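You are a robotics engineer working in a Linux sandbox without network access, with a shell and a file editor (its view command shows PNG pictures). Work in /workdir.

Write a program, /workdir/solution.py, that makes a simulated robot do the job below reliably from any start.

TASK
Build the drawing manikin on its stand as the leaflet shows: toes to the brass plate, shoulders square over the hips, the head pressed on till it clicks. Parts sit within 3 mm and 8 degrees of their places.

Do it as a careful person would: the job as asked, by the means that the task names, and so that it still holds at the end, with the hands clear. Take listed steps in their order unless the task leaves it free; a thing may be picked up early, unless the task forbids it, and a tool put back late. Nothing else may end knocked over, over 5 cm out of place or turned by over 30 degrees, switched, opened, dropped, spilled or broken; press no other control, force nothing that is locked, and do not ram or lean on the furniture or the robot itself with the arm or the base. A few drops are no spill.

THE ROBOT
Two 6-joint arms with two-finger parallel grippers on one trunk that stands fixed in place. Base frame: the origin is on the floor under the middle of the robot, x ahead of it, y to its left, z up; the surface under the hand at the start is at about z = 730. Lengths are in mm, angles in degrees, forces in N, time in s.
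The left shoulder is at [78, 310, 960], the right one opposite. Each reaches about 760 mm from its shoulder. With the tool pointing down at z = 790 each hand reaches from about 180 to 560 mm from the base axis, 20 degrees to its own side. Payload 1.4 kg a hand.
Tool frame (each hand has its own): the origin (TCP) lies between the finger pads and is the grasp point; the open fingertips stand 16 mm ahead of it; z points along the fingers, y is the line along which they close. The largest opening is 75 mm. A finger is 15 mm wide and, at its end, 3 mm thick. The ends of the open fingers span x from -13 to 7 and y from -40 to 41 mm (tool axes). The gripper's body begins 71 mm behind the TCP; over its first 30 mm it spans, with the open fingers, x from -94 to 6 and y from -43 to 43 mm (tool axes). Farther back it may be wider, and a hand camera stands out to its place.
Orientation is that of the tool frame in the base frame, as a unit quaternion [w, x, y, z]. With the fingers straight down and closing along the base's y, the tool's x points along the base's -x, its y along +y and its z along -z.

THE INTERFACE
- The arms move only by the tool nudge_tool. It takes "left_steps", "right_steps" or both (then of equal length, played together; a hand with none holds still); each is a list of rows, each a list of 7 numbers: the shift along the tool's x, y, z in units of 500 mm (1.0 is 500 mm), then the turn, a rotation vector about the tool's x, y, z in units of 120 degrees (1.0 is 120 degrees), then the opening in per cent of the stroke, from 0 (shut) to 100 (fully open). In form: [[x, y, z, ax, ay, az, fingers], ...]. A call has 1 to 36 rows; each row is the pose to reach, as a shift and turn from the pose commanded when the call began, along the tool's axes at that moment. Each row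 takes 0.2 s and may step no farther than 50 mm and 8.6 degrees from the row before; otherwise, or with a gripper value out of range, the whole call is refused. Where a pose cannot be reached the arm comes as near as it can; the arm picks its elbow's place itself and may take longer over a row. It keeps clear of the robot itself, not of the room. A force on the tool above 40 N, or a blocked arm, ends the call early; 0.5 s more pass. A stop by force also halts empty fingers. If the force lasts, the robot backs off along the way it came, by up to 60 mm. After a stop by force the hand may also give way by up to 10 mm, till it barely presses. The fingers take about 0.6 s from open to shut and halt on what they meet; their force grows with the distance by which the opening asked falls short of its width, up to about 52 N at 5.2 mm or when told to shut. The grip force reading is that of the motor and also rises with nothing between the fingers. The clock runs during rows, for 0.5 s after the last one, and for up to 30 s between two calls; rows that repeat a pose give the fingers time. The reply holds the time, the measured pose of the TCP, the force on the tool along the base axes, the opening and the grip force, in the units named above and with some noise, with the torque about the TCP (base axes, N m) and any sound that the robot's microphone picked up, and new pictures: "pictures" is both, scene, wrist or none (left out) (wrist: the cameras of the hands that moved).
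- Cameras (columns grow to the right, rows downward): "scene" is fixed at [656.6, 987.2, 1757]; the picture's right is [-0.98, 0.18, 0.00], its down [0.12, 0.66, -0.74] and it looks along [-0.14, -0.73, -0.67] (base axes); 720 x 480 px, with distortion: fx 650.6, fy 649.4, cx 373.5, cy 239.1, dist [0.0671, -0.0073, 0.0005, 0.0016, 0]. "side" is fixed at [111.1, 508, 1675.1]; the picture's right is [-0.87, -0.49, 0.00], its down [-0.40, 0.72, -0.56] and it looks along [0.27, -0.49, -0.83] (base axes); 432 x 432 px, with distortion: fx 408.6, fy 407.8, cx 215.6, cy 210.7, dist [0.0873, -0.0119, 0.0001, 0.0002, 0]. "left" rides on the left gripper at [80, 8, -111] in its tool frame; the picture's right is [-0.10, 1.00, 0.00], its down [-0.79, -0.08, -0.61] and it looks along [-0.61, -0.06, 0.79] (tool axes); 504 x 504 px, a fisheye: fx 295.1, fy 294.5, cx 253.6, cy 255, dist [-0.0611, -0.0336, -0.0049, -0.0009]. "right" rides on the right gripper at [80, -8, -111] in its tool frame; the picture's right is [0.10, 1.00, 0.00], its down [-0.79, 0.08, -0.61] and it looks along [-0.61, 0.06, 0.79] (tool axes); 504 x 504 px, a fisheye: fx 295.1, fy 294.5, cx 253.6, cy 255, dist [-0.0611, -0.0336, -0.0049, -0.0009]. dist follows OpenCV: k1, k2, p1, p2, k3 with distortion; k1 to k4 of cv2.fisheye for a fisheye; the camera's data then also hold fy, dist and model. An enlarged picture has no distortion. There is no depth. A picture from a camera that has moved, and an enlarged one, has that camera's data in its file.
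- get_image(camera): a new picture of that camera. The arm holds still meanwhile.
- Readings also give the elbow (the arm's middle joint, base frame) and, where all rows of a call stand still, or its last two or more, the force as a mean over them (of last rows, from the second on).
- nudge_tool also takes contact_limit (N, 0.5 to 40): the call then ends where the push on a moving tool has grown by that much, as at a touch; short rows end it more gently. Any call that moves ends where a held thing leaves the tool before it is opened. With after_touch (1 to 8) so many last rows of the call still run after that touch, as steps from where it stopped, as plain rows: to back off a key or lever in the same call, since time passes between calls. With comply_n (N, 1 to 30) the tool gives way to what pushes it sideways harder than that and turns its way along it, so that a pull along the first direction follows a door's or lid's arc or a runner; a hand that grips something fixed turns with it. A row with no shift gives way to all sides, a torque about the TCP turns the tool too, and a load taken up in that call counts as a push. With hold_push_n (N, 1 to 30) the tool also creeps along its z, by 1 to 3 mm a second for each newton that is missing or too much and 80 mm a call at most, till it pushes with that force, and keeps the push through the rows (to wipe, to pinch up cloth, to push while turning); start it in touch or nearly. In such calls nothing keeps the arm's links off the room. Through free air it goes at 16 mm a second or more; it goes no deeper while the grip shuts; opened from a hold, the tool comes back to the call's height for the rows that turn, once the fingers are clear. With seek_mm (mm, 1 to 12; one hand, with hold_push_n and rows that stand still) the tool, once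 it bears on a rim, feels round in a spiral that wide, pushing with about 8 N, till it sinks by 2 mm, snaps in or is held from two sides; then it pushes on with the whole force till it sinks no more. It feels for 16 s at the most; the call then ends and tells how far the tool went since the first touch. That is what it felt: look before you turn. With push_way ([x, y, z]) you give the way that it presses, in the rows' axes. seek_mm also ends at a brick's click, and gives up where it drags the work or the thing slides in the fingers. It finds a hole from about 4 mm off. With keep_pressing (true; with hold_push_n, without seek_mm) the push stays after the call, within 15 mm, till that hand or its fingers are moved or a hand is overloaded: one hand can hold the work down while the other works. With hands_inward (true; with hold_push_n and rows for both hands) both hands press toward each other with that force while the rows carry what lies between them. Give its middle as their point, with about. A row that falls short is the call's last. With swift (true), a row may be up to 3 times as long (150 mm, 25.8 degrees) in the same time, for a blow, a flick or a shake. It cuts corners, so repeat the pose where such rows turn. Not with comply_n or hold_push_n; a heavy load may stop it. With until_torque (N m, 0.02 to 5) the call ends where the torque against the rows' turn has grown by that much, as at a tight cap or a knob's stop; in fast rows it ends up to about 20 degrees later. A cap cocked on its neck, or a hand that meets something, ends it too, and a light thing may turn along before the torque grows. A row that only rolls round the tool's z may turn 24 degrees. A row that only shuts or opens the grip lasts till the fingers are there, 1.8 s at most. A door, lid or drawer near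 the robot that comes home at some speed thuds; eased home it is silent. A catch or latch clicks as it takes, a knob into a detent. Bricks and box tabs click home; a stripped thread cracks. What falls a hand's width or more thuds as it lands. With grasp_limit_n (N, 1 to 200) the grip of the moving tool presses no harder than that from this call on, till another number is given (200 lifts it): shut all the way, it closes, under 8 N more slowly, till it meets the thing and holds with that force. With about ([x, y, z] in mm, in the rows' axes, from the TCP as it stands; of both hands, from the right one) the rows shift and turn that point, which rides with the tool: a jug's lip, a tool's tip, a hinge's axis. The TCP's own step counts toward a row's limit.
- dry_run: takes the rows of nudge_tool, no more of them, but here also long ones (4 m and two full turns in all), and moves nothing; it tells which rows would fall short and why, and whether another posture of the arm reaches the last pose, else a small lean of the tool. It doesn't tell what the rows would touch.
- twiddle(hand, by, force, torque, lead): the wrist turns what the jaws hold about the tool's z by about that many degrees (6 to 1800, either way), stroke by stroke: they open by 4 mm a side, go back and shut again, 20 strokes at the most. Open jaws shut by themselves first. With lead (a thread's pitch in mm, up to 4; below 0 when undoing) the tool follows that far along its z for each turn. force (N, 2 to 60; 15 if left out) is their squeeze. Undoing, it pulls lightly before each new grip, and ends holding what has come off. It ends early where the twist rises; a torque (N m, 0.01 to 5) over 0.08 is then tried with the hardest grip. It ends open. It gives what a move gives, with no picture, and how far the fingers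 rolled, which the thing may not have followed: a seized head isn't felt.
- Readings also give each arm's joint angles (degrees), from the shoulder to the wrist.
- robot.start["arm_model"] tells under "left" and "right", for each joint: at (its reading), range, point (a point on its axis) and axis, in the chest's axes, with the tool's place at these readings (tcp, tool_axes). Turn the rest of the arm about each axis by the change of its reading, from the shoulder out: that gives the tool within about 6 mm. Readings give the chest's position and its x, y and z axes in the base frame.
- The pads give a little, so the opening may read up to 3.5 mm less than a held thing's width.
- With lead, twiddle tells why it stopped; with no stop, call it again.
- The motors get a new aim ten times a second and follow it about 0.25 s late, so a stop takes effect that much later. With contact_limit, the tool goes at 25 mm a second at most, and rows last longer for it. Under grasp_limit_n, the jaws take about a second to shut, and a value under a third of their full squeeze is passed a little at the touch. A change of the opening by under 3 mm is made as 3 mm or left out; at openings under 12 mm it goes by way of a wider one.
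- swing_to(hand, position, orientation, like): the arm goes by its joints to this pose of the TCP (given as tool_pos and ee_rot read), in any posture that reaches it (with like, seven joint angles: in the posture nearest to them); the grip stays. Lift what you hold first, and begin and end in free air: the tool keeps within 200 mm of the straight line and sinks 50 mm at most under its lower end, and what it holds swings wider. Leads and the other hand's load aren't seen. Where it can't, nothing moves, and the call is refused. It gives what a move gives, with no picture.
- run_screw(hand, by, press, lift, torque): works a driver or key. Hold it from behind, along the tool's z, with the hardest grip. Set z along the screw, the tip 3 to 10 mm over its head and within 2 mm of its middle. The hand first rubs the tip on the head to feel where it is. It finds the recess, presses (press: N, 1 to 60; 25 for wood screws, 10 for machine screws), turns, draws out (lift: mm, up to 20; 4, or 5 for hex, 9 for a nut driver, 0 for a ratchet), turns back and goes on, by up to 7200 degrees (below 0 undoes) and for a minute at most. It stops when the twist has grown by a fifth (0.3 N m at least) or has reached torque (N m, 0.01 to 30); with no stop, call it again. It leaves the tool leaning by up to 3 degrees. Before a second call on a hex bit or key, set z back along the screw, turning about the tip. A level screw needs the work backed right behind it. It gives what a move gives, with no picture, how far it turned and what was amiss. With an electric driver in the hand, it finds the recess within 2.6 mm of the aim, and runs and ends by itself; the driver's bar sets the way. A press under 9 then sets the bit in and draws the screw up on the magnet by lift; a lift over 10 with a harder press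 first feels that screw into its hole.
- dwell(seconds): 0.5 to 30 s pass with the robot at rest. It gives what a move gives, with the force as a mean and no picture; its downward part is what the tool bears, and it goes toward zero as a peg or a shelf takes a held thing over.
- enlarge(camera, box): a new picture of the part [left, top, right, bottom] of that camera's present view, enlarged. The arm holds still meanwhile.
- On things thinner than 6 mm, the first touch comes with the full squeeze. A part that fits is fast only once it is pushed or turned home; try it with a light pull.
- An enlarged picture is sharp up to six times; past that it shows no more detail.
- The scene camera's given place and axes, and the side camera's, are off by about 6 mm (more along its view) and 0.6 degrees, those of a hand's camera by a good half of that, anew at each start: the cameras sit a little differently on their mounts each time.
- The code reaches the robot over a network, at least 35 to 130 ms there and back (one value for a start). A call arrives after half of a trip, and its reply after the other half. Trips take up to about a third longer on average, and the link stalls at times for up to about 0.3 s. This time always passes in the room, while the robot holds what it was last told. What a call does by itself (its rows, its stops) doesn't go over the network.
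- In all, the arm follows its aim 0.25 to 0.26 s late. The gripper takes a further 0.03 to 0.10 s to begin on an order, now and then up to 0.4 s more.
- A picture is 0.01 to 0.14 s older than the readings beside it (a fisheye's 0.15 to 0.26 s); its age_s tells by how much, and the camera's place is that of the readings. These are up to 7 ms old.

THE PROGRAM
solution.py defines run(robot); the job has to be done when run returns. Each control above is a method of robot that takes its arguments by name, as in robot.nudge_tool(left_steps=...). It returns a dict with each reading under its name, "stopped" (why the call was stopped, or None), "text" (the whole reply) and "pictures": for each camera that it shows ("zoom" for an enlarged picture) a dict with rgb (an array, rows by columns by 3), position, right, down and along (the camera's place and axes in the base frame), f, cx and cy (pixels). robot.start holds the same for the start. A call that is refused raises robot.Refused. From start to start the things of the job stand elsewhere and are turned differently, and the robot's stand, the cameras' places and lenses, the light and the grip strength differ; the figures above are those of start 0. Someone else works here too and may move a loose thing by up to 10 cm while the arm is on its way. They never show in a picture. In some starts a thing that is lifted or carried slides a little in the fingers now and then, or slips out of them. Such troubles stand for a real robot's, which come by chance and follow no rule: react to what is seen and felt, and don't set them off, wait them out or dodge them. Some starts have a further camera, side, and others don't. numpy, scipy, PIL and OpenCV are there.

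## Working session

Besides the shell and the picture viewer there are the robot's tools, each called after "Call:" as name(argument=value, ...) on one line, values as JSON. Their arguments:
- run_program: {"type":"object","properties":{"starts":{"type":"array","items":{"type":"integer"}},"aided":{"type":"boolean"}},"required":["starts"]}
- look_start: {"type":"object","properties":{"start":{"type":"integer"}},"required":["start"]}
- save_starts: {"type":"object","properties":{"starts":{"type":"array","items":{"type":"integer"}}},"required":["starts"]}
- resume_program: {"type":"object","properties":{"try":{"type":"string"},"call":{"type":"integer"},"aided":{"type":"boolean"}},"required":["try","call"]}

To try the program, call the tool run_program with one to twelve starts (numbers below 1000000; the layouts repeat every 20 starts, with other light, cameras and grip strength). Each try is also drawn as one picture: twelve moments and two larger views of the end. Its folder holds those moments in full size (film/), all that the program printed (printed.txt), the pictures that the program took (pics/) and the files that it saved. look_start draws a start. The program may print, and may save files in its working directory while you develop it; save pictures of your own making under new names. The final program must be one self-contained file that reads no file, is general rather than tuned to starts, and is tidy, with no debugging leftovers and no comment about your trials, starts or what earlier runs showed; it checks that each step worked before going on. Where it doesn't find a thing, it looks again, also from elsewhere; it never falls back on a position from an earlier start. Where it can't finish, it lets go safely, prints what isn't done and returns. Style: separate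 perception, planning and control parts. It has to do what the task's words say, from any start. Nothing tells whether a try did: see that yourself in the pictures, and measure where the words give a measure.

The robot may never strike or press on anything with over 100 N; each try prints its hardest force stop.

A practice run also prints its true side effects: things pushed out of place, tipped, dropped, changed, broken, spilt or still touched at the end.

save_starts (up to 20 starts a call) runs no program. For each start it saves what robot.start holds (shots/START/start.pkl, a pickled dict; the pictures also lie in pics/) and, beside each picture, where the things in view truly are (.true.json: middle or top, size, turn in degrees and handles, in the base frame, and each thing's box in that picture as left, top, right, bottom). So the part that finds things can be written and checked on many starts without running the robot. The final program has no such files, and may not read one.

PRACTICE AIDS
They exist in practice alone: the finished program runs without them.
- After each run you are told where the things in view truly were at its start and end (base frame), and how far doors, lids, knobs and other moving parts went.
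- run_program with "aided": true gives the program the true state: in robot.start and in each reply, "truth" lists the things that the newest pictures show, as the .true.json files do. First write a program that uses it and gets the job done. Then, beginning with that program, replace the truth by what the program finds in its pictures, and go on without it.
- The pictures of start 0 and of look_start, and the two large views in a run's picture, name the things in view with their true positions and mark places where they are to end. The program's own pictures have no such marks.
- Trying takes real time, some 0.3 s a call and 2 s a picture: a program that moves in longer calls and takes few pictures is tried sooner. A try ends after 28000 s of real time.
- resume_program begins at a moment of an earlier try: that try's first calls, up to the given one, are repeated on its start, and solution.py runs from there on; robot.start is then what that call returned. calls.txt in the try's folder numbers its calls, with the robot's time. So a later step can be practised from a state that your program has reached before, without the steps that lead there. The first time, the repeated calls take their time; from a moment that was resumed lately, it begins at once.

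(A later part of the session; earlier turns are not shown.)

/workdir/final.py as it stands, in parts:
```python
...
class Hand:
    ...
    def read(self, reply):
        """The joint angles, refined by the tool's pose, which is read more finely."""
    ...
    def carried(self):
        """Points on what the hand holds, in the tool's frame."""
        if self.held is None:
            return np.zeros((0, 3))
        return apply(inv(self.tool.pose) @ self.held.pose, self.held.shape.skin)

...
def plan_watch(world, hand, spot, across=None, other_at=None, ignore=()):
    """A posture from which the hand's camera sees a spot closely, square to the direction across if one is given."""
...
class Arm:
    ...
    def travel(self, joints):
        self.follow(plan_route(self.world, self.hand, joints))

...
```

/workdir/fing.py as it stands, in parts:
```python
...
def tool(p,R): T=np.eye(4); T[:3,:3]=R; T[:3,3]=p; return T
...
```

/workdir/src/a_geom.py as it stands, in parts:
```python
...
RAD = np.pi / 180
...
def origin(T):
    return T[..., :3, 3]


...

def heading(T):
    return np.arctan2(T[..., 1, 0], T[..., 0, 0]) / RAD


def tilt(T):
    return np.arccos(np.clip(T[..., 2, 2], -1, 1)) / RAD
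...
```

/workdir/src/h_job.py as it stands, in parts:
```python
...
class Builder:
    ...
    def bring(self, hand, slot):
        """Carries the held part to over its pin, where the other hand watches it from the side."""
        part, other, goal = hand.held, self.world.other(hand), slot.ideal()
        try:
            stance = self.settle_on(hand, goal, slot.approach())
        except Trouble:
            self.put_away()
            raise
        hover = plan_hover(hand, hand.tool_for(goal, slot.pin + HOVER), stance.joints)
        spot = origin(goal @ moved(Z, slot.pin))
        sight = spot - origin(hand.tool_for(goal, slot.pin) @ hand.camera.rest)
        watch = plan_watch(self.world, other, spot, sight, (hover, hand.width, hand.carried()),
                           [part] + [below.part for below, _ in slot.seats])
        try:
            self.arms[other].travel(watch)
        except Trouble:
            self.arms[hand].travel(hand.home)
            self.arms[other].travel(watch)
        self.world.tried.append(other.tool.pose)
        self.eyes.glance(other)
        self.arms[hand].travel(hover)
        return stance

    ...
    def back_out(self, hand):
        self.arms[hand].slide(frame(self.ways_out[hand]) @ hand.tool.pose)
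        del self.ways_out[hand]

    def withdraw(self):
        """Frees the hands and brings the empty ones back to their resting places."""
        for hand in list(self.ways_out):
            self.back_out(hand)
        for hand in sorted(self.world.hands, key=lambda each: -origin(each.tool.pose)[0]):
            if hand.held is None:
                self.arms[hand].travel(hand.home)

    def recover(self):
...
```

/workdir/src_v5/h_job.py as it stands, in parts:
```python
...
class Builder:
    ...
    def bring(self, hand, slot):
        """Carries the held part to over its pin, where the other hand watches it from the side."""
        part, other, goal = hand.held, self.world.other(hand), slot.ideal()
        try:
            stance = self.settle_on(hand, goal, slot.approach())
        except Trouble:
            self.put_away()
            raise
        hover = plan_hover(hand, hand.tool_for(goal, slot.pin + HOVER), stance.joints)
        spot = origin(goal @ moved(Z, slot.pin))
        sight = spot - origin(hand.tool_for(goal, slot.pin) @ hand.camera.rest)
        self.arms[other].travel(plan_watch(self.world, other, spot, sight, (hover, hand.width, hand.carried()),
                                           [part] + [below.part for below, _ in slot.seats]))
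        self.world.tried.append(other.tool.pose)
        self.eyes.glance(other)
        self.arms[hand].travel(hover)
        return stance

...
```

Call:
run_program(starts=[39,43,44,45,46,47,48,49,50,51,52,53])

```text
start 39: the program ran to its end; ended at 5104 s after 1591 calls; force stops 0; side effects: none; picture: runs/036_start39/film.png
truly, at the start (base frame, mm): manikin shin middle [544.0, 136.0, 792.0], turned -90.0 degrees; manikin thigh middle [555.0, 199.0, 788.0], turned -90.0 degrees; manikin upper arm middle [455.0, 136.0, 776.0], turned -90.0 degrees; manikin forearm middle [455.0, 201.0, 770.0], turned -90.0 degrees; manikin hand middle [455.0, 266.0, 764.0], turned -90.0 degrees; manikin shin middle [544.0, -94.0, 792.0], turned -90.0 degrees; manikin thigh middle [555.0, -157.0, 788.0], turned -90.0 degrees; manikin upper arm middle [455.0, -94.0, 776.0], turned -90.0 degrees; manikin forearm middle [455.0, -159.0, 770.0], turned -90.0 degrees; manikin hand middle [455.0, -224.0, 764.0], turned -90.0 degrees; manikin hips middle [555.0, 276.0, 777.0], turned -90.0 degrees; manikin waist middle [373.0, 171.0, 751.0], turned -90.0 degrees; manikin chest middle [555.0, -264.0, 785.0], turned -90.0 degrees; manikin head middle [373.0, -129.0, 764.0], turned 180.0 degrees; rinsing cup middle [375.0, 441.0, 763.0], turned -90.0 degrees; clamp knob middle [365.0, 536.0, 750.0], turned 180.0 degrees
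truly, at the end (base frame, mm): manikin shin middle [509.0, 39.0, 814.0], turned -89.0 degrees; manikin thigh middle [520.0, 39.0, 896.0], turned -119.0 degrees; manikin upper arm middle [521.0, 82.0, 1071.0], turned -75.0 degrees; manikin forearm middle [519.0, -67.0, 1112.0], turned -153.0 degrees; manikin hand middle [522.0, 128.0, 1141.0], turned -93.0 degrees; manikin shin middle [509.0, 3.0, 814.0], turned -89.0 degrees; manikin thigh middle [520.0, 3.0, 896.0], turned -75.0 degrees; manikin upper arm middle [519.0, -40.0, 1071.0], turned -103.0 degrees; manikin forearm middle [521.0, 108.0, 1111.0], turned -21.0 degrees; manikin hand middle [519.0, -87.0, 1141.0], turned -90.0 degrees; manikin hips middle [520.0, 21.0, 963.0], turned -90.0 degrees; manikin waist middle [520.0, 21.0, 973.0], turned -101.0 degrees; manikin chest middle [520.0, 21.0, 1025.0], turned -91.0 degrees; manikin head middle [520.0, 21.0, 1076.0], turned -134.0 degrees; rinsing cup middle [375.0, 441.0, 763.0], turned -90.0 degrees; canvas clamp middle [487.0, 481.0, 753.0], turned -90.0 degrees
left thigh: dropped on purpose
right upper arm: dropped on purpose
right forearm: dropped on purpose
right forearm: the left hand finds no clear way
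left forearm: the right hand finds no clear way
The manikin is built.

start 43: the program ran to its end; ended at 5133 s after 1654 calls; force stops 0; side effects: none; picture: runs/036_start43/film.png
truly, at the start (base frame, mm): manikin shin middle [544.0, 136.0, 792.0], turned -90.0 degrees; manikin thigh middle [555.0, 199.0, 788.0], turned -90.0 degrees; manikin upper arm middle [455.0, 136.0, 776.0], turned -90.0 degrees; manikin forearm middle [455.0, 201.0, 770.0], turned -90.0 degrees; manikin hand middle [455.0, 266.0, 764.0], turned -90.0 degrees; manikin shin middle [544.0, -94.0, 792.0], turned -90.0 degrees; manikin thigh middle [555.0, -157.0, 788.0], turned -90.0 degrees; manikin upper arm middle [455.0, -94.0, 776.0], turned -90.0 degrees; manikin forearm middle [455.0, -159.0, 770.0], turned -90.0 degrees; manikin hand middle [455.0, -224.0, 764.0], turned -90.0 degrees; manikin hips middle [555.0, 276.0, 777.0], turned -90.0 degrees; manikin waist middle [373.0, 171.0, 751.0], turned -90.0 degrees; manikin chest middle [555.0, -264.0, 785.0], turned -90.0 degrees; manikin head middle [373.0, -129.0, 764.0], turned 180.0 degrees; rinsing cup middle [375.0, 441.0, 763.0], turned -90.0 degrees; clamp knob middle [365.0, 536.0, 750.0], turned 180.0 degrees
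truly, at the end (base frame, mm): manikin shin middle [509.0, 39.0, 814.0], turned -90.0 degrees; manikin thigh middle [520.0, 39.0, 896.0], turned -105.0 degrees; manikin upper arm middle [522.0, 82.0, 1071.0], turned -76.0 degrees; manikin forearm middle [518.0, -66.0, 1112.0], turned -83.0 degrees; manikin hand middle [518.0, -86.0, 1142.0], turned -87.0 degrees; manikin shin middle [509.0, 3.0, 814.0], turned -90.0 degrees; manikin thigh middle [520.0, 3.0, 896.0], turned -31.0 degrees; manikin upper arm middle [519.0, -40.0, 1071.0], turned -89.0 degrees; manikin forearm middle [522.0, 108.0, 1112.0], turned -30.0 degrees; manikin hand middle [523.0, 129.0, 1141.0], turned -93.0 degrees; manikin hips middle [520.0, 21.0, 963.0], turned -90.0 degrees; manikin waist middle [520.0, 21.0, 973.0], turned -129.0 degrees; manikin chest middle [520.0, 21.0, 1025.0], turned -91.0 degrees; manikin head middle [520.0, 21.0, 1076.0], turned 178.0 degrees; rinsing cup middle [375.0, 441.0, 763.0], turned -90.0 degrees; canvas clamp middle [487.0, 481.0, 753.0], turned -90.0 degrees
head: dropped on purpose
head: the left hand finds no clear way
head: the left hand finds no clear way
right forearm: dropped on purpose
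right forearm: the left hand finds no clear way
left forearm: the left hand cannot set the forearm down as it holds it
right hand: dropped on purpose
The manikin is built.

start 44: the program ran to its end; ended at 2153 s after 684 calls; force stops 0; side effects: none; picture: runs/036_start44/film.png
truly, at the start (base frame, mm): manikin shin middle [544.0, 136.0, 792.0], turned -90.0 degrees; manikin thigh middle [555.0, 199.0, 788.0], turned -90.0 degrees; manikin upper arm middle [455.0, 136.0, 776.0], turned -90.0 degrees; manikin forearm middle [455.0, 201.0, 770.0], turned -90.0 degrees; manikin hand middle [455.0, 266.0, 764.0], turned -90.0 degrees; manikin shin middle [544.0, -94.0, 792.0], turned -90.0 degrees; manikin thigh middle [555.0, -157.0, 788.0], turned -90.0 degrees; manikin upper arm middle [455.0, -94.0, 776.0], turned -90.0 degrees; manikin forearm middle [455.0, -159.0, 770.0], turned -90.0 degrees; manikin hand middle [455.0, -224.0, 764.0], turned -90.0 degrees; manikin hips middle [555.0, 276.0, 777.0], turned -90.0 degrees; manikin waist middle [373.0, 171.0, 751.0], turned -90.0 degrees; manikin chest middle [555.0, -264.0, 785.0], turned -90.0 degrees; manikin head middle [373.0, -129.0, 764.0], turned 180.0 degrees; rinsing cup middle [375.0, 441.0, 763.0], turned -90.0 degrees; clamp knob middle [365.0, 536.0, 750.0], turned 180.0 degrees
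truly, at the end (base frame, mm): manikin shin middle [509.0, 39.0, 814.0], turned -90.0 degrees; manikin thigh middle [520.0, 39.0, 896.0], turned -106.0 degrees; manikin upper arm middle [455.0, 136.0, 776.0], turned -90.0 degrees; manikin forearm middle [455.0, 201.0, 770.0], turned -90.0 degrees; manikin hand middle [455.0, 266.0, 764.0], turned -90.0 degrees; manikin shin middle [509.0, 3.0, 814.0], turned -89.0 degrees; manikin thigh middle [520.0, 3.0, 896.0], turned -16.0 degrees; manikin upper arm middle [455.0, -94.0, 776.0], turned -90.0 degrees; manikin forearm middle [455.0, -159.0, 770.0], turned -90.0 degrees; manikin hand middle [455.0, -224.0, 764.0], turned -90.0 degrees; manikin hips middle [520.0, 21.0, 963.0], turned -91.0 degrees; manikin waist middle [520.0, 21.0, 973.0], turned -152.0 degrees; manikin chest middle [616.0, -223.0, 762.0], turned -45.0 degrees; manikin head middle [373.0, -129.0, 764.0], turned 180.0 degrees; rinsing cup middle [375.0, 441.0, 763.0], turned -90.0 degrees; canvas clamp middle [487.0, 481.0, 753.0], turned -90.0 degrees
chest: dropped on purpose
chest: no hand can take the chest as it lies
chest: no hand can take the chest as it lies
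chest: no hand can take the chest as it lies
chest: no hand can take the chest as it lies
chest: no hand can take the chest as it lies
chest: no hand can take the chest as it lies
chest: no hand can take the chest as it lies
Stopped: the chest could not be put on.
Not done: chest, head, right upper arm, left upper arm, right forearm, left forearm, right hand, left hand

start 45: the program ran to its end; ended at 5298 s after 1692 calls; force stops 0; side effects: none; picture: runs/036_start45/film.png
truly, at the start (base frame, mm): manikin shin middle [544.0, 136.0, 792.0], turned -90.0 degrees; manikin thigh middle [555.0, 199.0, 788.0], turned -90.0 degrees; manikin upper arm middle [455.0, 136.0, 776.0], turned -90.0 degrees; manikin forearm middle [455.0, 201.0, 770.0], turned -90.0 degrees; manikin hand middle [455.0, 266.0, 764.0], turned -90.0 degrees; manikin shin middle [544.0, -94.0, 792.0], turned -90.0 degrees; manikin thigh middle [555.0, -157.0, 788.0], turned -90.0 degrees; manikin upper arm middle [455.0, -94.0, 776.0], turned -90.0 degrees; manikin forearm middle [455.0, -159.0, 770.0], turned -90.0 degrees; manikin hand middle [455.0, -224.0, 764.0], turned -90.0 degrees; manikin hips middle [555.0, 276.0, 777.0], turned -90.0 degrees; manikin waist middle [373.0, 171.0, 751.0], turned -90.0 degrees; manikin chest middle [555.0, -264.0, 785.0], turned -90.0 degrees; manikin head middle [373.0, -129.0, 764.0], turned 180.0 degrees; rinsing cup middle [375.0, 441.0, 763.0], turned -90.0 degrees; clamp knob middle [365.0, 536.0, 750.0], turned 180.0 degrees
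truly, at the end (base frame, mm): manikin shin middle [509.0, 39.0, 814.0], turned -89.0 degrees; manikin thigh middle [520.0, 39.0, 896.0], turned -105.0 degrees; manikin upper arm middle [519.0, 82.0, 1071.0], turned -90.0 degrees; manikin forearm middle [519.0, 108.0, 1112.0], turned -85.0 degrees; manikin hand middle [519.0, 129.0, 1141.0], turned -90.0 degrees; manikin shin middle [509.0, 3.0, 814.0], turned -90.0 degrees; manikin thigh middle [520.0, 3.0, 896.0], turned -30.0 degrees; manikin upper arm middle [520.0, -40.0, 1071.0], turned -89.0 degrees; manikin forearm middle [520.0, -66.0, 1112.0], turned -79.0 degrees; manikin hand middle [520.0, -86.0, 1142.0], turned -88.0 degrees; manikin hips middle [520.0, 21.0, 963.0], turned -90.0 degrees; manikin waist middle [520.0, 21.0, 973.0], turned -59.0 degrees; manikin chest middle [520.0, 21.0, 1025.0], turned -90.0 degrees; manikin head middle [520.0, 21.0, 1076.0], turned -134.0 degrees; rinsing cup middle [375.0, 441.0, 763.0], turned -90.0 degrees; canvas clamp middle [487.0, 481.0, 753.0], turned -90.0 degrees
hips: dropped on purpose
waist: dropped on purpose
left forearm: dropped on purpose
The manikin is built.

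start 46: the program ran to its end; ended at 4959 s after 1631 calls; force stops 0; side effects: none; picture: runs/036_start46/film.png
truly, at the start (base frame, mm): manikin shin middle [544.0, 136.0, 792.0], turned -90.0 degrees; manikin thigh middle [555.0, 199.0, 788.0], turned -90.0 degrees; manikin upper arm middle [455.0, 136.0, 776.0], turned -90.0 degrees; manikin forearm middle [455.0, 201.0, 770.0], turned -90.0 degrees; manikin hand middle [455.0, 266.0, 764.0], turned -90.0 degrees; manikin shin middle [544.0, -94.0, 792.0], turned -90.0 degrees; manikin thigh middle [555.0, -157.0, 788.0], turned -90.0 degrees; manikin upper arm middle [455.0, -94.0, 776.0], turned -90.0 degrees; manikin forearm middle [455.0, -159.0, 770.0], turned -90.0 degrees; manikin hand middle [455.0, -224.0, 764.0], turned -90.0 degrees; manikin hips middle [555.0, 276.0, 777.0], turned -90.0 degrees; manikin waist middle [373.0, 171.0, 751.0], turned -90.0 degrees; manikin chest middle [555.0, -264.0, 785.0], turned -90.0 degrees; manikin head middle [373.0, -129.0, 764.0], turned 180.0 degrees; rinsing cup middle [375.0, 441.0, 763.0], turned -90.0 degrees; clamp knob middle [365.0, 536.0, 750.0], turned 180.0 degrees
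truly, at the end (base frame, mm): manikin shin middle [509.0, 39.0, 814.0], turned -90.0 degrees; manikin thigh middle [520.0, 39.0, 896.0], turned -119.0 degrees; manikin upper arm middle [520.0, 82.0, 1071.0], turned -90.0 degrees; manikin forearm middle [520.0, 108.0, 1112.0], turned -75.0 degrees; manikin hand middle [520.0, 128.0, 1141.0], turned -92.0 degrees; manikin shin middle [509.0, 3.0, 814.0], turned -90.0 degrees; manikin thigh middle [520.0, 3.0, 896.0], turned -29.0 degrees; manikin upper arm middle [519.0, -40.0, 1071.0], turned -91.0 degrees; manikin forearm middle [519.0, -66.0, 1112.0], turned -117.0 degrees; manikin hand middle [518.0, -86.0, 1142.0], turned -87.0 degrees; manikin hips middle [520.0, 21.0, 963.0], turned -90.0 degrees; manikin waist middle [520.0, 21.0, 973.0], turned -104.0 degrees; manikin chest middle [520.0, 21.0, 1025.0], turned -90.0 degrees; manikin head middle [520.0, 21.0, 1076.0], turned -119.0 degrees; rinsing cup middle [375.0, 441.0, 763.0], turned -90.0 degrees; canvas clamp middle [487.0, 481.0, 753.0], turned -90.0 degrees
left shin: dropped on purpose
hips: dropped on purpose
head: dropped on purpose
The manikin is built.

start 47: the program ran to its end; ended at 5136 s after 1659 calls; force stops 0; side effects: none; picture: runs/036_start47/film.png
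truly, at the start (base frame, mm): manikin shin middle [544.0, 136.0, 792.0], turned -90.0 degrees; manikin thigh middle [555.0, 199.0, 788.0], turned -90.0 degrees; manikin upper arm middle [455.0, 136.0, 776.0], turned -90.0 degrees; manikin forearm middle [455.0, 201.0, 770.0], turned -90.0 degrees; manikin hand middle [455.0, 266.0, 764.0], turned -90.0 degrees; manikin shin middle [544.0, -94.0, 792.0], turned -90.0 degrees; manikin thigh middle [555.0, -157.0, 788.0], turned -90.0 degrees; manikin upper arm middle [455.0, -94.0, 776.0], turned -90.0 degrees; manikin forearm middle [455.0, -159.0, 770.0], turned -90.0 degrees; manikin hand middle [455.0, -224.0, 764.0], turned -90.0 degrees; manikin hips middle [555.0, 276.0, 777.0], turned -90.0 degrees; manikin waist middle [373.0, 171.0, 751.0], turned -90.0 degrees; manikin chest middle [555.0, -264.0, 785.0], turned -90.0 degrees; manikin head middle [373.0, -129.0, 764.0], turned 180.0 degrees; rinsing cup middle [375.0, 441.0, 763.0], turned -90.0 degrees; clamp knob middle [365.0, 536.0, 750.0], turned 180.0 degrees
truly, at the end (base frame, mm): manikin shin middle [510.0, 39.0, 814.0], turned -90.0 degrees; manikin thigh middle [520.0, 39.0, 896.0], turned -105.0 degrees; manikin upper arm middle [521.0, 82.0, 1071.0], turned -79.0 degrees; manikin forearm middle [518.0, -67.0, 1112.0], turned -131.0 degrees; manikin hand middle [523.0, 128.0, 1141.0], turned -92.0 degrees; manikin shin middle [510.0, 3.0, 814.0], turned -90.0 degrees; manikin thigh middle [520.0, 2.0, 896.0], turned -29.0 degrees; manikin upper arm middle [519.0, -40.0, 1071.0], turned -89.0 degrees; manikin forearm middle [522.0, 108.0, 1111.0], turned -28.0 degrees; manikin hand middle [518.0, -87.0, 1142.0], turned -89.0 degrees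; manikin hips middle [520.0, 21.0, 963.0], turned -90.0 degrees; manikin waist middle [520.0, 21.0, 973.0], turned -114.0 degrees; manikin chest middle [520.0, 21.0, 1025.0], turned -91.0 degrees; manikin head middle [520.0, 21.0, 1076.0], turned -136.0 degrees; rinsing cup middle [375.0, 441.0, 763.0], turned -90.0 degrees; canvas clamp middle [487.0, 481.0, 753.0], turned -90.0 degrees
hips: dropped on purpose
chest: dropped on purpose
chest: the left arm was stopped: out of reach
chest: the left hand finds no clear way
right forearm: dropped on purpose
right forearm: the left hand finds no clear way
left forearm: the right hand finds no clear way
left forearm: the right hand finds no clear way
left forearm: the right hand finds no clear way
The manikin is built.

start 48: the program ran to its end; ended at 5163 s after 1612 calls; force stops 0; side effects: none; picture: runs/036_start48/film.png
truly, at the start (base frame, mm): manikin shin middle [544.0, 136.0, 792.0], turned -90.0 degrees; manikin thigh middle [555.0, 199.0, 788.0], turned -90.0 degrees; manikin upper arm middle [455.0, 136.0, 776.0], turned -90.0 degrees; manikin forearm middle [455.0, 201.0, 770.0], turned -90.0 degrees; manikin hand middle [455.0, 266.0, 764.0], turned -90.0 degrees; manikin shin middle [544.0, -94.0, 792.0], turned -90.0 degrees; manikin thigh middle [555.0, -157.0, 788.0], turned -90.0 degrees; manikin upper arm middle [455.0, -94.0, 776.0], turned -90.0 degrees; manikin forearm middle [455.0, -159.0, 770.0], turned -90.0 degrees; manikin hand middle [455.0, -224.0, 764.0], turned -90.0 degrees; manikin hips middle [555.0, 276.0, 777.0], turned -90.0 degrees; manikin waist middle [373.0, 171.0, 751.0], turned -90.0 degrees; manikin chest middle [555.0, -264.0, 785.0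], turned -90.0 degrees; manikin head middle [373.0, -129.0, 764.0], turned 180.0 degrees; rinsing cup middle [375.0, 441.0, 763.0], turned -90.0 degrees; clamp knob middle [365.0, 536.0, 750.0], turned 180.0 degrees
truly, at the end (base frame, mm): manikin shin middle [509.0, 39.0, 814.0], turned -89.0 degrees; manikin thigh middle [520.0, 39.0, 896.0], turned -120.0 degrees; manikin upper arm middle [519.0, 82.0, 1071.0], turned -89.0 degrees; manikin forearm middle [519.0, 108.0, 1112.0], turned -90.0 degrees; manikin hand middle [518.0, 128.0, 1142.0], turned -90.0 degrees; manikin shin middle [509.0, 3.0, 814.0], turned -91.0 degrees; manikin thigh middle [520.0, 3.0, 896.0], turned -30.0 degrees; manikin upper arm middle [521.0, -40.0, 1071.0], turned -85.0 degrees; manikin forearm middle [521.0, -67.0, 1112.0], turned -69.0 degrees; manikin hand middle [521.0, -87.0, 1142.0], turned -88.0 degrees; manikin hips middle [520.0, 21.0, 963.0], turned -90.0 degrees; manikin waist middle [520.0, 21.0, 973.0], turned -83.0 degrees; manikin chest middle [520.0, 21.0, 1025.0], turned -89.0 degrees; manikin head middle [520.0, 21.0, 1076.0], turned -134.0 degrees; rinsing cup middle [375.0, 441.0, 763.0], turned -90.0 degrees; canvas clamp middle [487.0, 481.0, 753.0], turned -90.0 degrees
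hips: dropped on purpose
waist: dropped on purpose
left forearm: dropped on purpose
The manikin is built.

start 49: the program ran to its end; ended at 5608 s after 1763 calls; force stops 0; side effects: none; picture: runs/036_start49/film.png
truly, at the start (base frame, mm): manikin shin middle [544.0, 136.0, 792.0], turned -90.0 degrees; manikin thigh middle [555.0, 199.0, 788.0], turned -90.0 degrees; manikin upper arm middle [455.0, 136.0, 776.0], turned -90.0 degrees; manikin forearm middle [455.0, 201.0, 770.0], turned -90.0 degrees; manikin hand middle [455.0, 266.0, 764.0], turned -90.0 degrees; manikin shin middle [544.0, -94.0, 792.0], turned -90.0 degrees; manikin thigh middle [555.0, -157.0, 788.0], turned -90.0 degrees; manikin upper arm middle [455.0, -94.0, 776.0], turned -90.0 degrees; manikin forearm middle [455.0, -159.0, 770.0], turned -90.0 degrees; manikin hand middle [455.0, -224.0, 764.0], turned -90.0 degrees; manikin hips middle [555.0, 276.0, 777.0], turned -90.0 degrees; manikin waist middle [373.0, 171.0, 751.0], turned -90.0 degrees; manikin chest middle [555.0, -264.0, 785.0], turned -90.0 degrees; manikin head middle [373.0, -129.0, 764.0], turned 180.0 degrees; rinsing cup middle [375.0, 441.0, 763.0], turned -90.0 degrees; clamp knob middle [365.0, 536.0, 750.0], turned 180.0 degrees
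truly, at the end (base frame, mm): manikin shin middle [510.0, 39.0, 814.0], turned -90.0 degrees; manikin thigh middle [520.0, 39.0, 896.0], turned -120.0 degrees; manikin upper arm middle [520.0, 82.0, 1071.0], turned -92.0 degrees; manikin forearm middle [520.0, 108.0, 1112.0], turned -72.0 degrees; manikin hand middle [520.0, 128.0, 1142.0], turned -92.0 degrees; manikin shin middle [510.0, 3.0, 814.0], turned -91.0 degrees; manikin thigh middle [520.0, 3.0, 896.0], turned -29.0 degrees; manikin upper arm middle [520.0, -40.0, 1071.0], turned 41.0 degrees; manikin forearm middle [519.0, -66.0, 1112.0], turned -50.0 degrees; manikin hand middle [519.0, -86.0, 1142.0], turned -90.0 degrees; manikin hips middle [520.0, 21.0, 963.0], turned -90.0 degrees; manikin waist middle [520.0, 21.0, 973.0], turned -103.0 degrees; manikin chest middle [520.0, 21.0, 1025.0], turned -90.0 degrees; manikin head middle [520.0, 21.0, 1076.0], turned -134.0 degrees; rinsing cup middle [375.0, 441.0, 763.0], turned -90.0 degrees; canvas clamp middle [487.0, 481.0, 753.0], turned -90.0 degrees
hips: dropped on purpose
hips: the hips is not where it was
hips: the hips is not where it was
left upper arm: dropped on purpose
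left forearm: dropped on purpose
The manikin is built.

start 50: the program ran to its end; ended at 4990 s after 1560 calls; force stops 0; side effects: none; picture: runs/036_start50/film.png
truly, at the start (base frame, mm): manikin shin middle [544.0, 136.0, 792.0], turned -90.0 degrees; manikin thigh middle [555.0, 199.0, 788.0], turned -90.0 degrees; manikin upper arm middle [455.0, 136.0, 776.0], turned -90.0 degrees; manikin forearm middle [455.0, 201.0, 770.0], turned -90.0 degrees; manikin hand middle [455.0, 266.0, 764.0], turned -90.0 degrees; manikin shin middle [544.0, -94.0, 792.0], turned -90.0 degrees; manikin thigh middle [555.0, -157.0, 788.0], turned -90.0 degrees; manikin upper arm middle [455.0, -94.0, 776.0], turned -90.0 degrees; manikin forearm middle [455.0, -159.0, 770.0], turned -90.0 degrees; manikin hand middle [455.0, -224.0, 764.0], turned -90.0 degrees; manikin hips middle [555.0, 276.0, 777.0], turned -90.0 degrees; manikin waist middle [373.0, 171.0, 751.0], turned -90.0 degrees; manikin chest middle [555.0, -264.0, 785.0], turned -90.0 degrees; manikin head middle [373.0, -129.0, 764.0], turned 180.0 degrees; rinsing cup middle [375.0, 441.0, 763.0], turned -90.0 degrees; clamp knob middle [365.0, 536.0, 750.0], turned 180.0 degrees
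truly, at the end (base frame, mm): manikin shin middle [509.0, 38.0, 814.0], turned -88.0 degrees; manikin thigh middle [520.0, 39.0, 896.0], turned -121.0 degrees; manikin upper arm middle [520.0, 82.0, 1071.0], turned -94.0 degrees; manikin forearm middle [519.0, 108.0, 1112.0], turned -81.0 degrees; manikin hand middle [520.0, -86.0, 1142.0], turned -88.0 degrees; manikin shin middle [509.0, 3.0, 814.0], turned -91.0 degrees; manikin thigh middle [520.0, 3.0, 896.0], turned -16.0 degrees; manikin upper arm middle [520.0, -40.0, 1071.0], turned -90.0 degrees; manikin forearm middle [520.0, -66.0, 1112.0], turned -109.0 degrees; manikin hand middle [519.0, 128.0, 1141.0], turned -93.0 degrees; manikin hips middle [520.0, 21.0, 963.0], turned -90.0 degrees; manikin waist middle [520.0, 21.0, 973.0], turned -92.0 degrees; manikin chest middle [520.0, 21.0, 1025.0], turned -90.0 degrees; manikin head middle [520.0, 21.0, 1076.0], turned -136.0 degrees; rinsing cup middle [375.0, 441.0, 763.0], turned -90.0 degrees; canvas clamp middle [487.0, 481.0, 753.0], turned -90.0 degrees
hips: dropped on purpose
right hand: dropped on purpose
left hand: dropped on purpose
The manikin is built.

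start 51: the program ran to its end; ended at 913 s after 280 calls; force stops 0; side effects: none; picture: runs/036_start51/film.png
truly, at the start (base frame, mm): manikin shin middle [544.0, 136.0, 792.0], turned -90.0 degrees; manikin thigh middle [555.0, 199.0, 788.0], turned -90.0 degrees; manikin upper arm middle [455.0, 136.0, 776.0], turned -90.0 degrees; manikin forearm middle [455.0, 201.0, 770.0], turned -90.0 degrees; manikin hand middle [455.0, 266.0, 764.0], turned -90.0 degrees; manikin shin middle [544.0, -94.0, 792.0], turned -90.0 degrees; manikin thigh middle [555.0, -157.0, 788.0], turned -90.0 degrees; manikin upper arm middle [455.0, -94.0, 776.0], turned -90.0 degrees; manikin forearm middle [455.0, -159.0, 770.0], turned -90.0 degrees; manikin hand middle [455.0, -224.0, 764.0], turned -90.0 degrees; manikin hips middle [555.0, 276.0, 777.0], turned -90.0 degrees; manikin waist middle [373.0, 171.0, 751.0], turned -90.0 degrees; manikin chest middle [555.0, -264.0, 785.0], turned -90.0 degrees; manikin head middle [373.0, -129.0, 764.0], turned 180.0 degrees; rinsing cup middle [375.0, 441.0, 763.0], turned -90.0 degrees; manikin parts board middle [485.0, -99.0, 741.0], turned -90.0 degrees
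truly, at the end (base frame, mm): manikin shin middle [509.0, 39.0, 814.0], turned -90.0 degrees; manikin thigh middle [555.0, 199.0, 788.0], turned -90.0 degrees; manikin upper arm middle [455.0, 136.0, 776.0], turned -90.0 degrees; manikin forearm middle [455.0, 201.0, 770.0], turned -90.0 degrees; manikin hand middle [455.0, 266.0, 764.0], turned -90.0 degrees; manikin shin middle [580.0, -161.0, 753.0], turned -65.0 degrees; manikin thigh middle [555.0, -157.0, 788.0], turned -90.0 degrees; manikin upper arm middle [455.0, -94.0, 776.0], turned -90.0 degrees; manikin forearm middle [455.0, -159.0, 770.0], turned -90.0 degrees; manikin hand middle [455.0, -224.0, 764.0], turned -90.0 degrees; manikin hips middle [555.0, 276.0, 777.0], turned -90.0 degrees; manikin waist middle [373.0, 171.0, 751.0], turned -90.0 degrees; manikin chest middle [555.0, -264.0, 785.0], turned -90.0 degrees; manikin head middle [373.0, -129.0, 764.0], turned 180.0 degrees; rinsing cup middle [375.0, 441.0, 763.0], turned -90.0 degrees; canvas clamp middle [487.0, 481.0, 753.0], turned -90.0 degrees
left shin: dropped on purpose
left shin: no hand can take the shin as it lies
left shin: no hand can take the shin as it lies
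left shin: no hand can take the shin as it lies
left shin: no hand can take the shin as it lies
left shin: no hand can take the shin as it lies
left shin: no hand can take the shin as it lies
left shin: no hand can take the shin as it lies
Stopped: the left shin could not be put on.
Not done: left shin, right thigh, left thigh, hips, waist, chest, head, right upper arm, left upper arm, right forearm, left forearm, right hand, left hand

start 52: the program ran to its end; ended at 3668 s after 1345 calls; force stops 0; side effects: none; picture: runs/036_start52/film.png
truly, at the start (base frame, mm): manikin shin middle [544.0, 136.0, 792.0], turned -90.0 degrees; manikin thigh middle [555.0, 199.0, 788.0], turned -90.0 degrees; manikin upper arm middle [455.0, 136.0, 776.0], turned -90.0 degrees; manikin forearm middle [455.0, 201.0, 770.0], turned -90.0 degrees; manikin hand middle [455.0, 266.0, 764.0], turned -90.0 degrees; manikin shin middle [544.0, -94.0, 792.0], turned -90.0 degrees; manikin thigh middle [555.0, -157.0, 788.0], turned -90.0 degrees; manikin upper arm middle [455.0, -94.0, 776.0], turned -90.0 degrees; manikin forearm middle [455.0, -159.0, 770.0], turned -90.0 degrees; manikin hand middle [455.0, -224.0, 764.0], turned -90.0 degrees; manikin hips middle [555.0, 276.0, 777.0], turned -90.0 degrees; manikin waist middle [373.0, 171.0, 751.0], turned -90.0 degrees; manikin chest middle [555.0, -264.0, 785.0], turned -90.0 degrees; manikin head middle [373.0, -129.0, 764.0], turned 180.0 degrees; rinsing cup middle [375.0, 441.0, 763.0], turned -90.0 degrees; clamp knob middle [365.0, 536.0, 750.0], turned 180.0 degrees
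truly, at the end (base frame, mm): manikin shin middle [509.0, 39.0, 814.0], turned -90.0 degrees; manikin thigh middle [520.0, 39.0, 896.0], turned -105.0 degrees; manikin upper arm middle [520.0, 82.0, 1071.0], turned -92.0 degrees; manikin forearm middle [519.0, 108.0, 1112.0], turned -73.0 degrees; manikin hand middle [519.0, 128.0, 1142.0], turned -92.0 degrees; manikin shin middle [509.0, 3.0, 814.0], turned -89.0 degrees; manikin thigh middle [520.0, 3.0, 896.0], turned -15.0 degrees; manikin upper arm middle [520.0, -40.0, 1071.0], turned -92.0 degrees; manikin forearm middle [520.0, -66.0, 1112.0], turned -109.0 degrees; manikin hand middle [520.0, -86.0, 1142.0], turned -89.0 degrees; manikin hips middle [520.0, 21.0, 963.0], turned -90.0 degrees; manikin waist middle [520.0, 21.0, 973.0], turned -105.0 degrees; manikin chest middle [520.0, 21.0, 1025.0], turned -90.0 degrees; manikin head middle [520.0, 21.0, 1076.0], turned 165.0 degrees; rinsing cup middle [375.0, 441.0, 763.0], turned -90.0 degrees; canvas clamp middle [487.0, 481.0, 753.0], turned -90.0 degrees
chest: dropped on purpose
left upper arm: dropped on purpose
left hand: dropped on purpose
The manikin is built.

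start 53: the program ran to its end; ended at 4796 s after 1567 calls; force stops 0; side effects: none; picture: runs/036_start53/film.png
truly, at the start (base frame, mm): manikin shin middle [544.0, 136.0, 792.0], turned -90.0 degrees; manikin thigh middle [555.0, 199.0, 788.0], turned -90.0 degrees; manikin upper arm middle [455.0, 136.0, 776.0], turned -90.0 degrees; manikin forearm middle [455.0, 201.0, 770.0], turned -90.0 degrees; manikin hand middle [455.0, 266.0, 764.0], turned -90.0 degrees; manikin shin middle [544.0, -94.0, 792.0], turned -90.0 degrees; manikin thigh middle [555.0, -157.0, 788.0], turned -90.0 degrees; manikin upper arm middle [455.0, -94.0, 776.0], turned -90.0 degrees; manikin forearm middle [455.0, -159.0, 770.0], turned -90.0 degrees; manikin hand middle [455.0, -224.0, 764.0], turned -90.0 degrees; manikin hips middle [555.0, 276.0, 777.0], turned -90.0 degrees; manikin waist middle [373.0, 171.0, 751.0], turned -90.0 degrees; manikin chest middle [555.0, -264.0, 785.0], turned -90.0 degrees; manikin head middle [373.0, -129.0, 764.0], turned 180.0 degrees; rinsing cup middle [375.0, 441.0, 763.0], turned -90.0 degrees; clamp knob middle [365.0, 536.0, 750.0], turned 180.0 degrees
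truly, at the end (base frame, mm): manikin shin middle [509.0, 38.0, 814.0], turned -89.0 degrees; manikin thigh middle [520.0, 39.0, 896.0], turned -120.0 degrees; manikin upper arm middle [521.0, 82.0, 1071.0], turned -89.0 degrees; manikin forearm middle [521.0, 108.0, 1112.0], turned -88.0 degrees; manikin hand middle [520.0, -87.0, 1142.0], turned -89.0 degrees; manikin shin middle [509.0, 3.0, 814.0], turned -90.0 degrees; manikin thigh middle [520.0, 2.0, 896.0], turned -30.0 degrees; manikin upper arm middle [520.0, -41.0, 1071.0], turned -92.0 degrees; manikin forearm middle [520.0, -67.0, 1112.0], turned -108.0 degrees; manikin hand middle [521.0, 128.0, 1141.0], turned -91.0 degrees; manikin hips middle [520.0, 20.0, 963.0], turned -90.0 degrees; manikin waist middle [520.0, 21.0, 973.0], turned -45.0 degrees; manikin chest middle [520.0, 20.0, 1025.0], turned -90.0 degrees; manikin head middle [520.0, 20.0, 1076.0], turned -136.0 degrees; rinsing cup middle [375.0, 441.0, 763.0], turned -90.0 degrees; canvas clamp middle [487.0, 481.0, 753.0], turned -90.0 degrees
right thigh: dropped on purpose
waist: dropped on purpose
waist: the waist is not where it was
right hand: dropped on purpose
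The manikin is built.
```

```bash
cd /workdir && for s in 47 43; do echo "=== $s"; grep -v "fit \|creep\|measure_at\|identify\|let_go\|press\|take_hold\|survey\|lower\|engage\|examine" runs/036_start$s/log.txt | cut -c1-170 | awk '/DROP (chest|head|right forearm)/{p=1} p{print} /=====/{if(p&&$0!~/right forearm/)p=0}'; done
```

```text
=== 47
DROP chest [ 570. -241.  822.]
  !mount Trouble dropped on purpose
  recover t=1796.4 c=597
  PLAN chest [ 602. -236.  756.] tilt 85 left (-60, 90) 7.7 None 31
   STOPPED 1846.7 None 17.3 ['left hand out of reach, approached as far as the arm can: row 6 (row 6: joint 4 at its end (1 is at the shoulder); short by 7.0 mm and 0.0 d
  !pick Trouble the left arm was stopped: out of reach
  !fetch Trouble the left arm was stopped: out of reach
  recover t=1852.4 c=610
  PLAN chest [ 602. -233.  755.] tilt 86 left (-60, 90) 13.2 None 31
  pick t=2023.7 c=663 (-60, 90) off [-1.57 -0.24 -0.21] inhand [-0.42 -0.1  -0.02 -0.12  0.42 -0.39] m 0.96 
  fetch t=2023.7 c=663
  !bring Trouble the left hand finds no clear way
  !mount Trouble the left hand finds no clear way
  recover t=2033.2 c=668
  !set_down Trouble the left hand cannot set the chest down as it holds it
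  !set_down Trouble the left hand cannot set the chest down as it holds it
  !set_down Trouble the left hand cannot set the chest down as it holds it
  !set_down Trouble the left hand cannot set the chest down as it holds it
  !set_down Trouble the left hand cannot set the chest down as it holds it
  set_down t=2060.6 c=678
  put_away t=2060.6 c=678
  recover t=2066.7 c=682
  PLAN chest [370. -44. 756.] tilt 85 left (-30, 80) 1.5 None 4
  pick t=2160.0 c=714 (-30, 80) off [ 0.17 -0.47 -0.08] inhand [ 0.36  0.67  0.18  0.08 -0.24  0.01] m 0.94 
  fetch t=2160.0 c=714
  bring t=2173.7 c=717 (-30, 81) 0.4 [ 31.   7. 106. -11.  89.   3.] watch (60, 50)
  mount t=2531.1 c=821
  fill t=2541.2 c=824 ===== chest real 1771 cpu 196 None
DROP right forearm [461. 212. 818.]
  !mount Trouble dropped on purpose
  recover t=3531.1 c=1137
  PLAN right forearm [ 466. -148.  740.] tilt 0 left (-60, 50) 0.9 None 4
  pick t=3558.9 c=1152 (-60, 50) off [ 0.24 -0.72  0.49] inhand [-0.63  0.45  0.39 -0.41  2.08  0.  ] m 0.99 
  fetch t=3558.9 c=1152
  !bring Trouble the left hand finds no clear way
  !mount Trouble the left hand finds no clear way
  recover t=3574.1 c=1157
  bring t=3589.9 c=1160 (2, 48) 0.2 [16. 10. 72. 45. 82. 35.] watch (60, 62)
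  mount t=3772.4 c=1216
  fill t=3782.9 c=1219 ===== right forearm real 2518 cpu 248 None
  PLAN left forearm [459. 214. 740.] tilt 0 right (60, 50) 1.0 None 3
  pick t=3841.7 c=1243 (60, 50) off [-4.57 -0.26  2.98] inhand [-1.42 -2.64 -1.59  3.06 -2.5   0.  ] m 0.88 
  fetch t=3841.7 c=1243
  !bring Trouble the right hand finds no clear way
  !mount Trouble the right hand finds no clear way
  recover t=3856.9 c=1248
  !bring Trouble the right hand finds no clear way
  !mount Trouble the right hand finds no clear way
  recover t=3870.1 c=1253
  !bring Trouble the right hand finds no clear way
  !mount Trouble the right hand finds no clear way
  recover t=3882.6 c=1258
  set_down t=3903.5 c=1268
  put_away t=3903.5 c=1268
  recover t=3909.7 c=1272
  PLAN left forearm [402.  10. 739.] tilt 0 right (60, 50) 0.6 None 10
  pick t=3970.5 c=1296 (60, 50) off [-0.29 -0.02 -0.75] inhand [-0.27  0.9   0.41  0.71  1.02  0.  ] m 0.96 
  fetch t=3970.5 c=1296
  bring t=3981.7 c=1299 (14, 50) 0.2 [18. 11. 77. 33. 76. 26.] watch (-60, 50)
  mount t=4166.6 c=1361
  fill t=4176.9 c=1364 ===== left forearm real 2766 cpu 298 None
=== 43
DROP head [ 367. -118.  812.]
  !mount Trouble dropped on purpose
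  recover t=2419.1 c=750
  PLAN head [ 365. -115.  741.] tilt 0 left (-30, 50) 1.5 None 5
  pick t=2476.0 c=777 (-30, 50) off [ 0.26 -0.   -1.67] inhand [-0.7   0.18  0.28  0.6   1.71  0.  ] m 0.83 
  fetch t=2476.0 c=777
  !bring Trouble the left hand finds no clear way
  !mount Trouble the left hand finds no clear way
  recover t=2487.7 c=782
  !bring Trouble the left hand finds no clear way
  !mount Trouble the left hand finds no clear way
  recover t=2499.0 c=787
  set_down t=2521.1 c=797
  put_away t=2521.1 c=797
  recover t=2527.5 c=801
  PLAN head [400.  -3. 742.] tilt 0 left (-60, 50) 0.6 None 10
  pick t=2749.7 c=852 (-60, 50) off [ 1.05 -0.12 -2.95] inhand [ 0.68 -0.09 -0.39  3.35  1.06  0.  ] m 0.92 
  fetch t=2749.7 c=852
  bring t=2762.2 c=855 (-30, 54) 0.5 [30. 16. 68. 42. 88. -1.] watch (45, 50)
   STOPPED 3056.6 stopped in row 5 (left hand): the arm was blocked; the commanded pose is now the measured one 29.0 ['heard: snap']
  mount t=3061.3 c=943
  fill t=3071.9 c=946 ===== head real 1865 cpu 149 None
DROP right forearm [463. 199. 820.]
  !mount Trouble dropped on purpose
  recover t=3602.4 c=1123
  PLAN right forearm [ 458. -157.  741.] tilt 0 left (-60, 50) 0.9 None 4
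  pick t=3660.6 c=1146 (-60, 50) off [ 0.39 -0.33 -0.3 ] inhand [0.16 0.37 0.16 0.54 0.33 0.  ] m 0.96 
  fetch t=3660.6 c=1146
  !bring Trouble the left hand finds no clear way
  !mount Trouble the left hand finds no clear way
  recover t=3676.4 c=1151
  bring t=3693.8 c=1154 (0, 51) 0.2 [16.  9. 76. 39. 83. 32.] watch (60, 63)
  mount t=3830.3 c=1201
  fill t=3841.4 c=1204 ===== right forearm real 2239 cpu 189 None
  PLAN left forearm [472. 190. 751.] tilt 98 left (0, 105) 4.6 (array([378., -22., 751.]), 95) 17
  pick t=3888.2 c=1221 (0, 105) off [ 1.92 -0.49  0.64] inhand [-1.33  0.74 -0.34  0.54  1.17  0.  ] m 0.9 
  !set_down Trouble the left hand cannot set the forearm down as it holds it
  !fetch Trouble the left hand cannot set the forearm down as it holds it
  recover t=3891.6 c=1224
  bring t=3905.8 c=1227 (-45, 106) 0.6 [ 38.  14.  92. -10.  80. -23.] watch (45, 51)
  mount t=4081.9 c=1286
  fill t=4094.1 c=1289 ===== left forearm real 2399 cpu 222 None
```

```bash
cd /workdir && python3 - <<'E'
def sub(f,old,new):
    s=open(f).read(); assert s.count(old)==1,(f,old,s.count(old)); open(f,'w').write(s.replace(old,new))
sub('src/h_job.py','''        watch = plan_watch(self.world, other, spot, sight, (hover, hand.width, hand.carried()),
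                           [part] + [below.part for below, _ in slot.seats])
        try:
            self.arms[other].travel(watch)
        except Trouble:
            self.arms[hand].travel(hand.home)
            self.arms[other].travel(watch)
''','''        self.arms[other].travel(plan_watch(self.world, other, spot, sight, (hover, hand.width, hand.carried()),
                                           [part] + [below.part for below, _ in slot.seats]))
''')
sub('src/h_job.py','''        """Frees the hands and brings the empty ones back to their resting places."""
        for hand in list(self.ways_out):
            self.back_out(hand)
        for hand in sorted(self.world.hands, key=lambda each: -origin(each.tool.pose)[0]):
            if hand.held is None:
                self.arms[hand].travel(hand.home)
''','''        """Frees the hands and brings them back to their resting places, an empty one first."""
        for hand in list(self.ways_out):
            self.back_out(hand)
        for hand in sorted(self.world.hands, key=lambda each: (each.held is not None, -origin(each.tool.pose)[0])):
            self.arms[hand].travel(hand.home)
''')
sub('src/a_geom.py','''def heading(T):
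    return np.arctan2(T[..., 1, 0], T[..., 0, 0]) / RAD


''','')
E
cat >> devlib.py <<'E'
def heading(T): return np.arctan2(T[..., 1, 0], T[..., 0, 0]) / RAD
E
cat t25.py t32.py | cut -c1-260; for r in 036_start44 036_start51 033_start5 033_start8; do echo $r; grep -B6 "no hand can take" runs/$r/log.txt | grep -m3 "fit \|survey" | cut -c1-120; done
```

```text
exec(open('dev.py').read())
st=pickle.load(open('shots/1/start.pkl','rb'))
W=World(st); P=known(W); B=W.belief; W.fence()
for h in W.hands: h.wrist.joints=h.home
B.refresh(); stand,slots=leaflet(); stand.part=P[-1]
rng=np.random.default_rng(int(sys.argv[1]))
for n,slot in enumerate(slots):
    goal=slot.ideal(); part=min(W.loose(slot.kind),key=lambda p:norm(origin(p.pose)-origin(goal)))
    L=part.kind.lying(10); home=origin(part.rest).copy()
    for k in range(2 if len(L) else 0):
        while True:
            rest=L[rng.integers(len(L))]; c=apply(rest,part.shape.middle)*[1,1,0]
            at=home+rng.normal(0,50,3)*[1,1,0]
            rest=frame(at-c)@rest
            pts=apply(W.board.pose@rest,part.shape.skin)
            if 380<at[0]<580 and abs(at[1])<280 and Room(W,W.hands[0],without=[part]).things.query(pts)[0].min()>8: break
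        part.rest=rest; B.refresh(); t=time.time(); d=rest[:3,2]
        msg=f"{slot.name:16s} {at[:2].round()} pin->{np.degrees(np.arctan2(d[1],d[0])):.0f} "
        try:
            h,s,pose=plan_fetching(W,part,slot); msg+=f'direct {h.side} {angles(s.grasp)} {s.cost:.1f}' if pose is None else f'detour {h.side} {angles(s.grasp)} {s.cost:.1f} to {origin(pose).round()} {heading(pose):.0f} {pose[:3,2].round(1)}'
        except Trouble: msg+='FAIL'; h=None
        print(msg,round(time.time()-t),flush=True)
    c=slot.carrier(); B.hang(part,c,inv(c.pose)@goal,LET_GO); slot.part=part
for g in (slots[:4],slots[4:8],slots[8:]):
    spot,sight=np.mean([outline(s.part).mean(0) for s in g],0),None
    for h in W.hands:
        q=plan_watch(W,h,spot,sight,ignore=W.parts); plan_route(W,h,q); h.wrist.joints=q; B.refresh(); sight=spot-origin(h.camera.pose); print(angles(h.tool.pose),norm(sight))
exec(open('dev.py').read())
import re
def rebuild(W):
    stand,slots=leaflet(); stand.part=[p for p in W.parts if p.kind is STAND][0]
    for s in slots:
        c=[p for p in W.parts if p.kind is s.kind and p.parent is not W.board and norm(origin(p.pose)-origin(s.ideal()))<8]
        if not c: return slots,s
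        s.part=c[0]
    return slots,None
if __name__=='__main__':
  for d in sorted(glob.glob(sys.argv[1])):
    txt=open(d+'/log.txt').read().split('===== '+sys.argv[2])[0]; n=int(re.findall(r'fit (\d+)',txt)[-1])
    W,V,_=load(f'{d}/d/{n:03d}.pkl')
    for h in W.hands: h.wrist.joints=h.home; h.held=None
    W.belief.refresh(); slots,slot=rebuild(W); part=min(W.loose(slot.kind),key=lambda p:norm(origin(p.pose)-origin(slot.ideal()))); G=slot.kind.grips; out=[]
    for g in G:
        slot.kind.grips=[g]
        try:
            h,s=plan_mounting(W,part,part.pose,slot); p=stances(W,h,part,slot.ideal(),slot.approach(),s.grasp[None],s.width)[0]
            out.append((angles(s.grasp),round(float(s.cost),1),p and round(float(p.cost),1),p and p.joints.round()))
        except Trouble: out.append(None)
    slot.kind.grips=G; print(d,slot.name,out)
036_start44
      fit 140 t=1838.8 stand:0.84 forearm:0.75 shin:0.86 hand:0.90 hips:0.55 upper arm:0.91 thigh:0.96 upper arm:0.91 he
      fit 141 t=1843.4 stand:0.73 waist:0.45 forearm:0.75 shin:0.92 hand:0.74 hips:0.95 upper arm:1.00 thigh:0.75 upper 
      fit 142 t=1843.4 chest:0.93
036_start51
      fit 55 t=551.9 shin:0.96 stand:0.77 head:0.86 hand:0.92 chest:0.96 forearm:0.95 thigh:0.89 upper arm:1.00 f:0.90 f
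      fit 56 t=551.9 shin:0.91
  survey t=559.3 c=211 [] board 742.8 [('upper arm', 447, 143, 0), ('waist', 364, 177, 0), ('forearm', 446, 209, 0), ('h
033_start5
      fit 59 t=650.0 upper arm:0.90 hand:0.90 forearm:0.90 waist:0.75 thigh:1.00 hips:1.00 shin:0.80 stand:0.87 head:0.7
      fit 60 t=658.3 upper arm:0.55 hand:0.30 waist:0.50 thigh:0.60 hips:0.30 shin:0.74 stand:0.71 head:1.00 hand:0.85 c
      fit 61 t=658.3 shin:0.92
033_start8
      fit 162 t=2135.2 stand:0.78 shin:0.81 hand:0.90 hips:0.95 forearm:0.80 thigh:0.84 upper arm:0.88 upper arm:0.95 ha
      fit 163 t=2141.8 stand:0.75 shin:0.88 hand:0.66 hips:0.95 forearm:0.75 thigh:0.95 upper arm:0.86 upper arm:0.92 ha
      fit 164 t=2141.8 head:0.99
```

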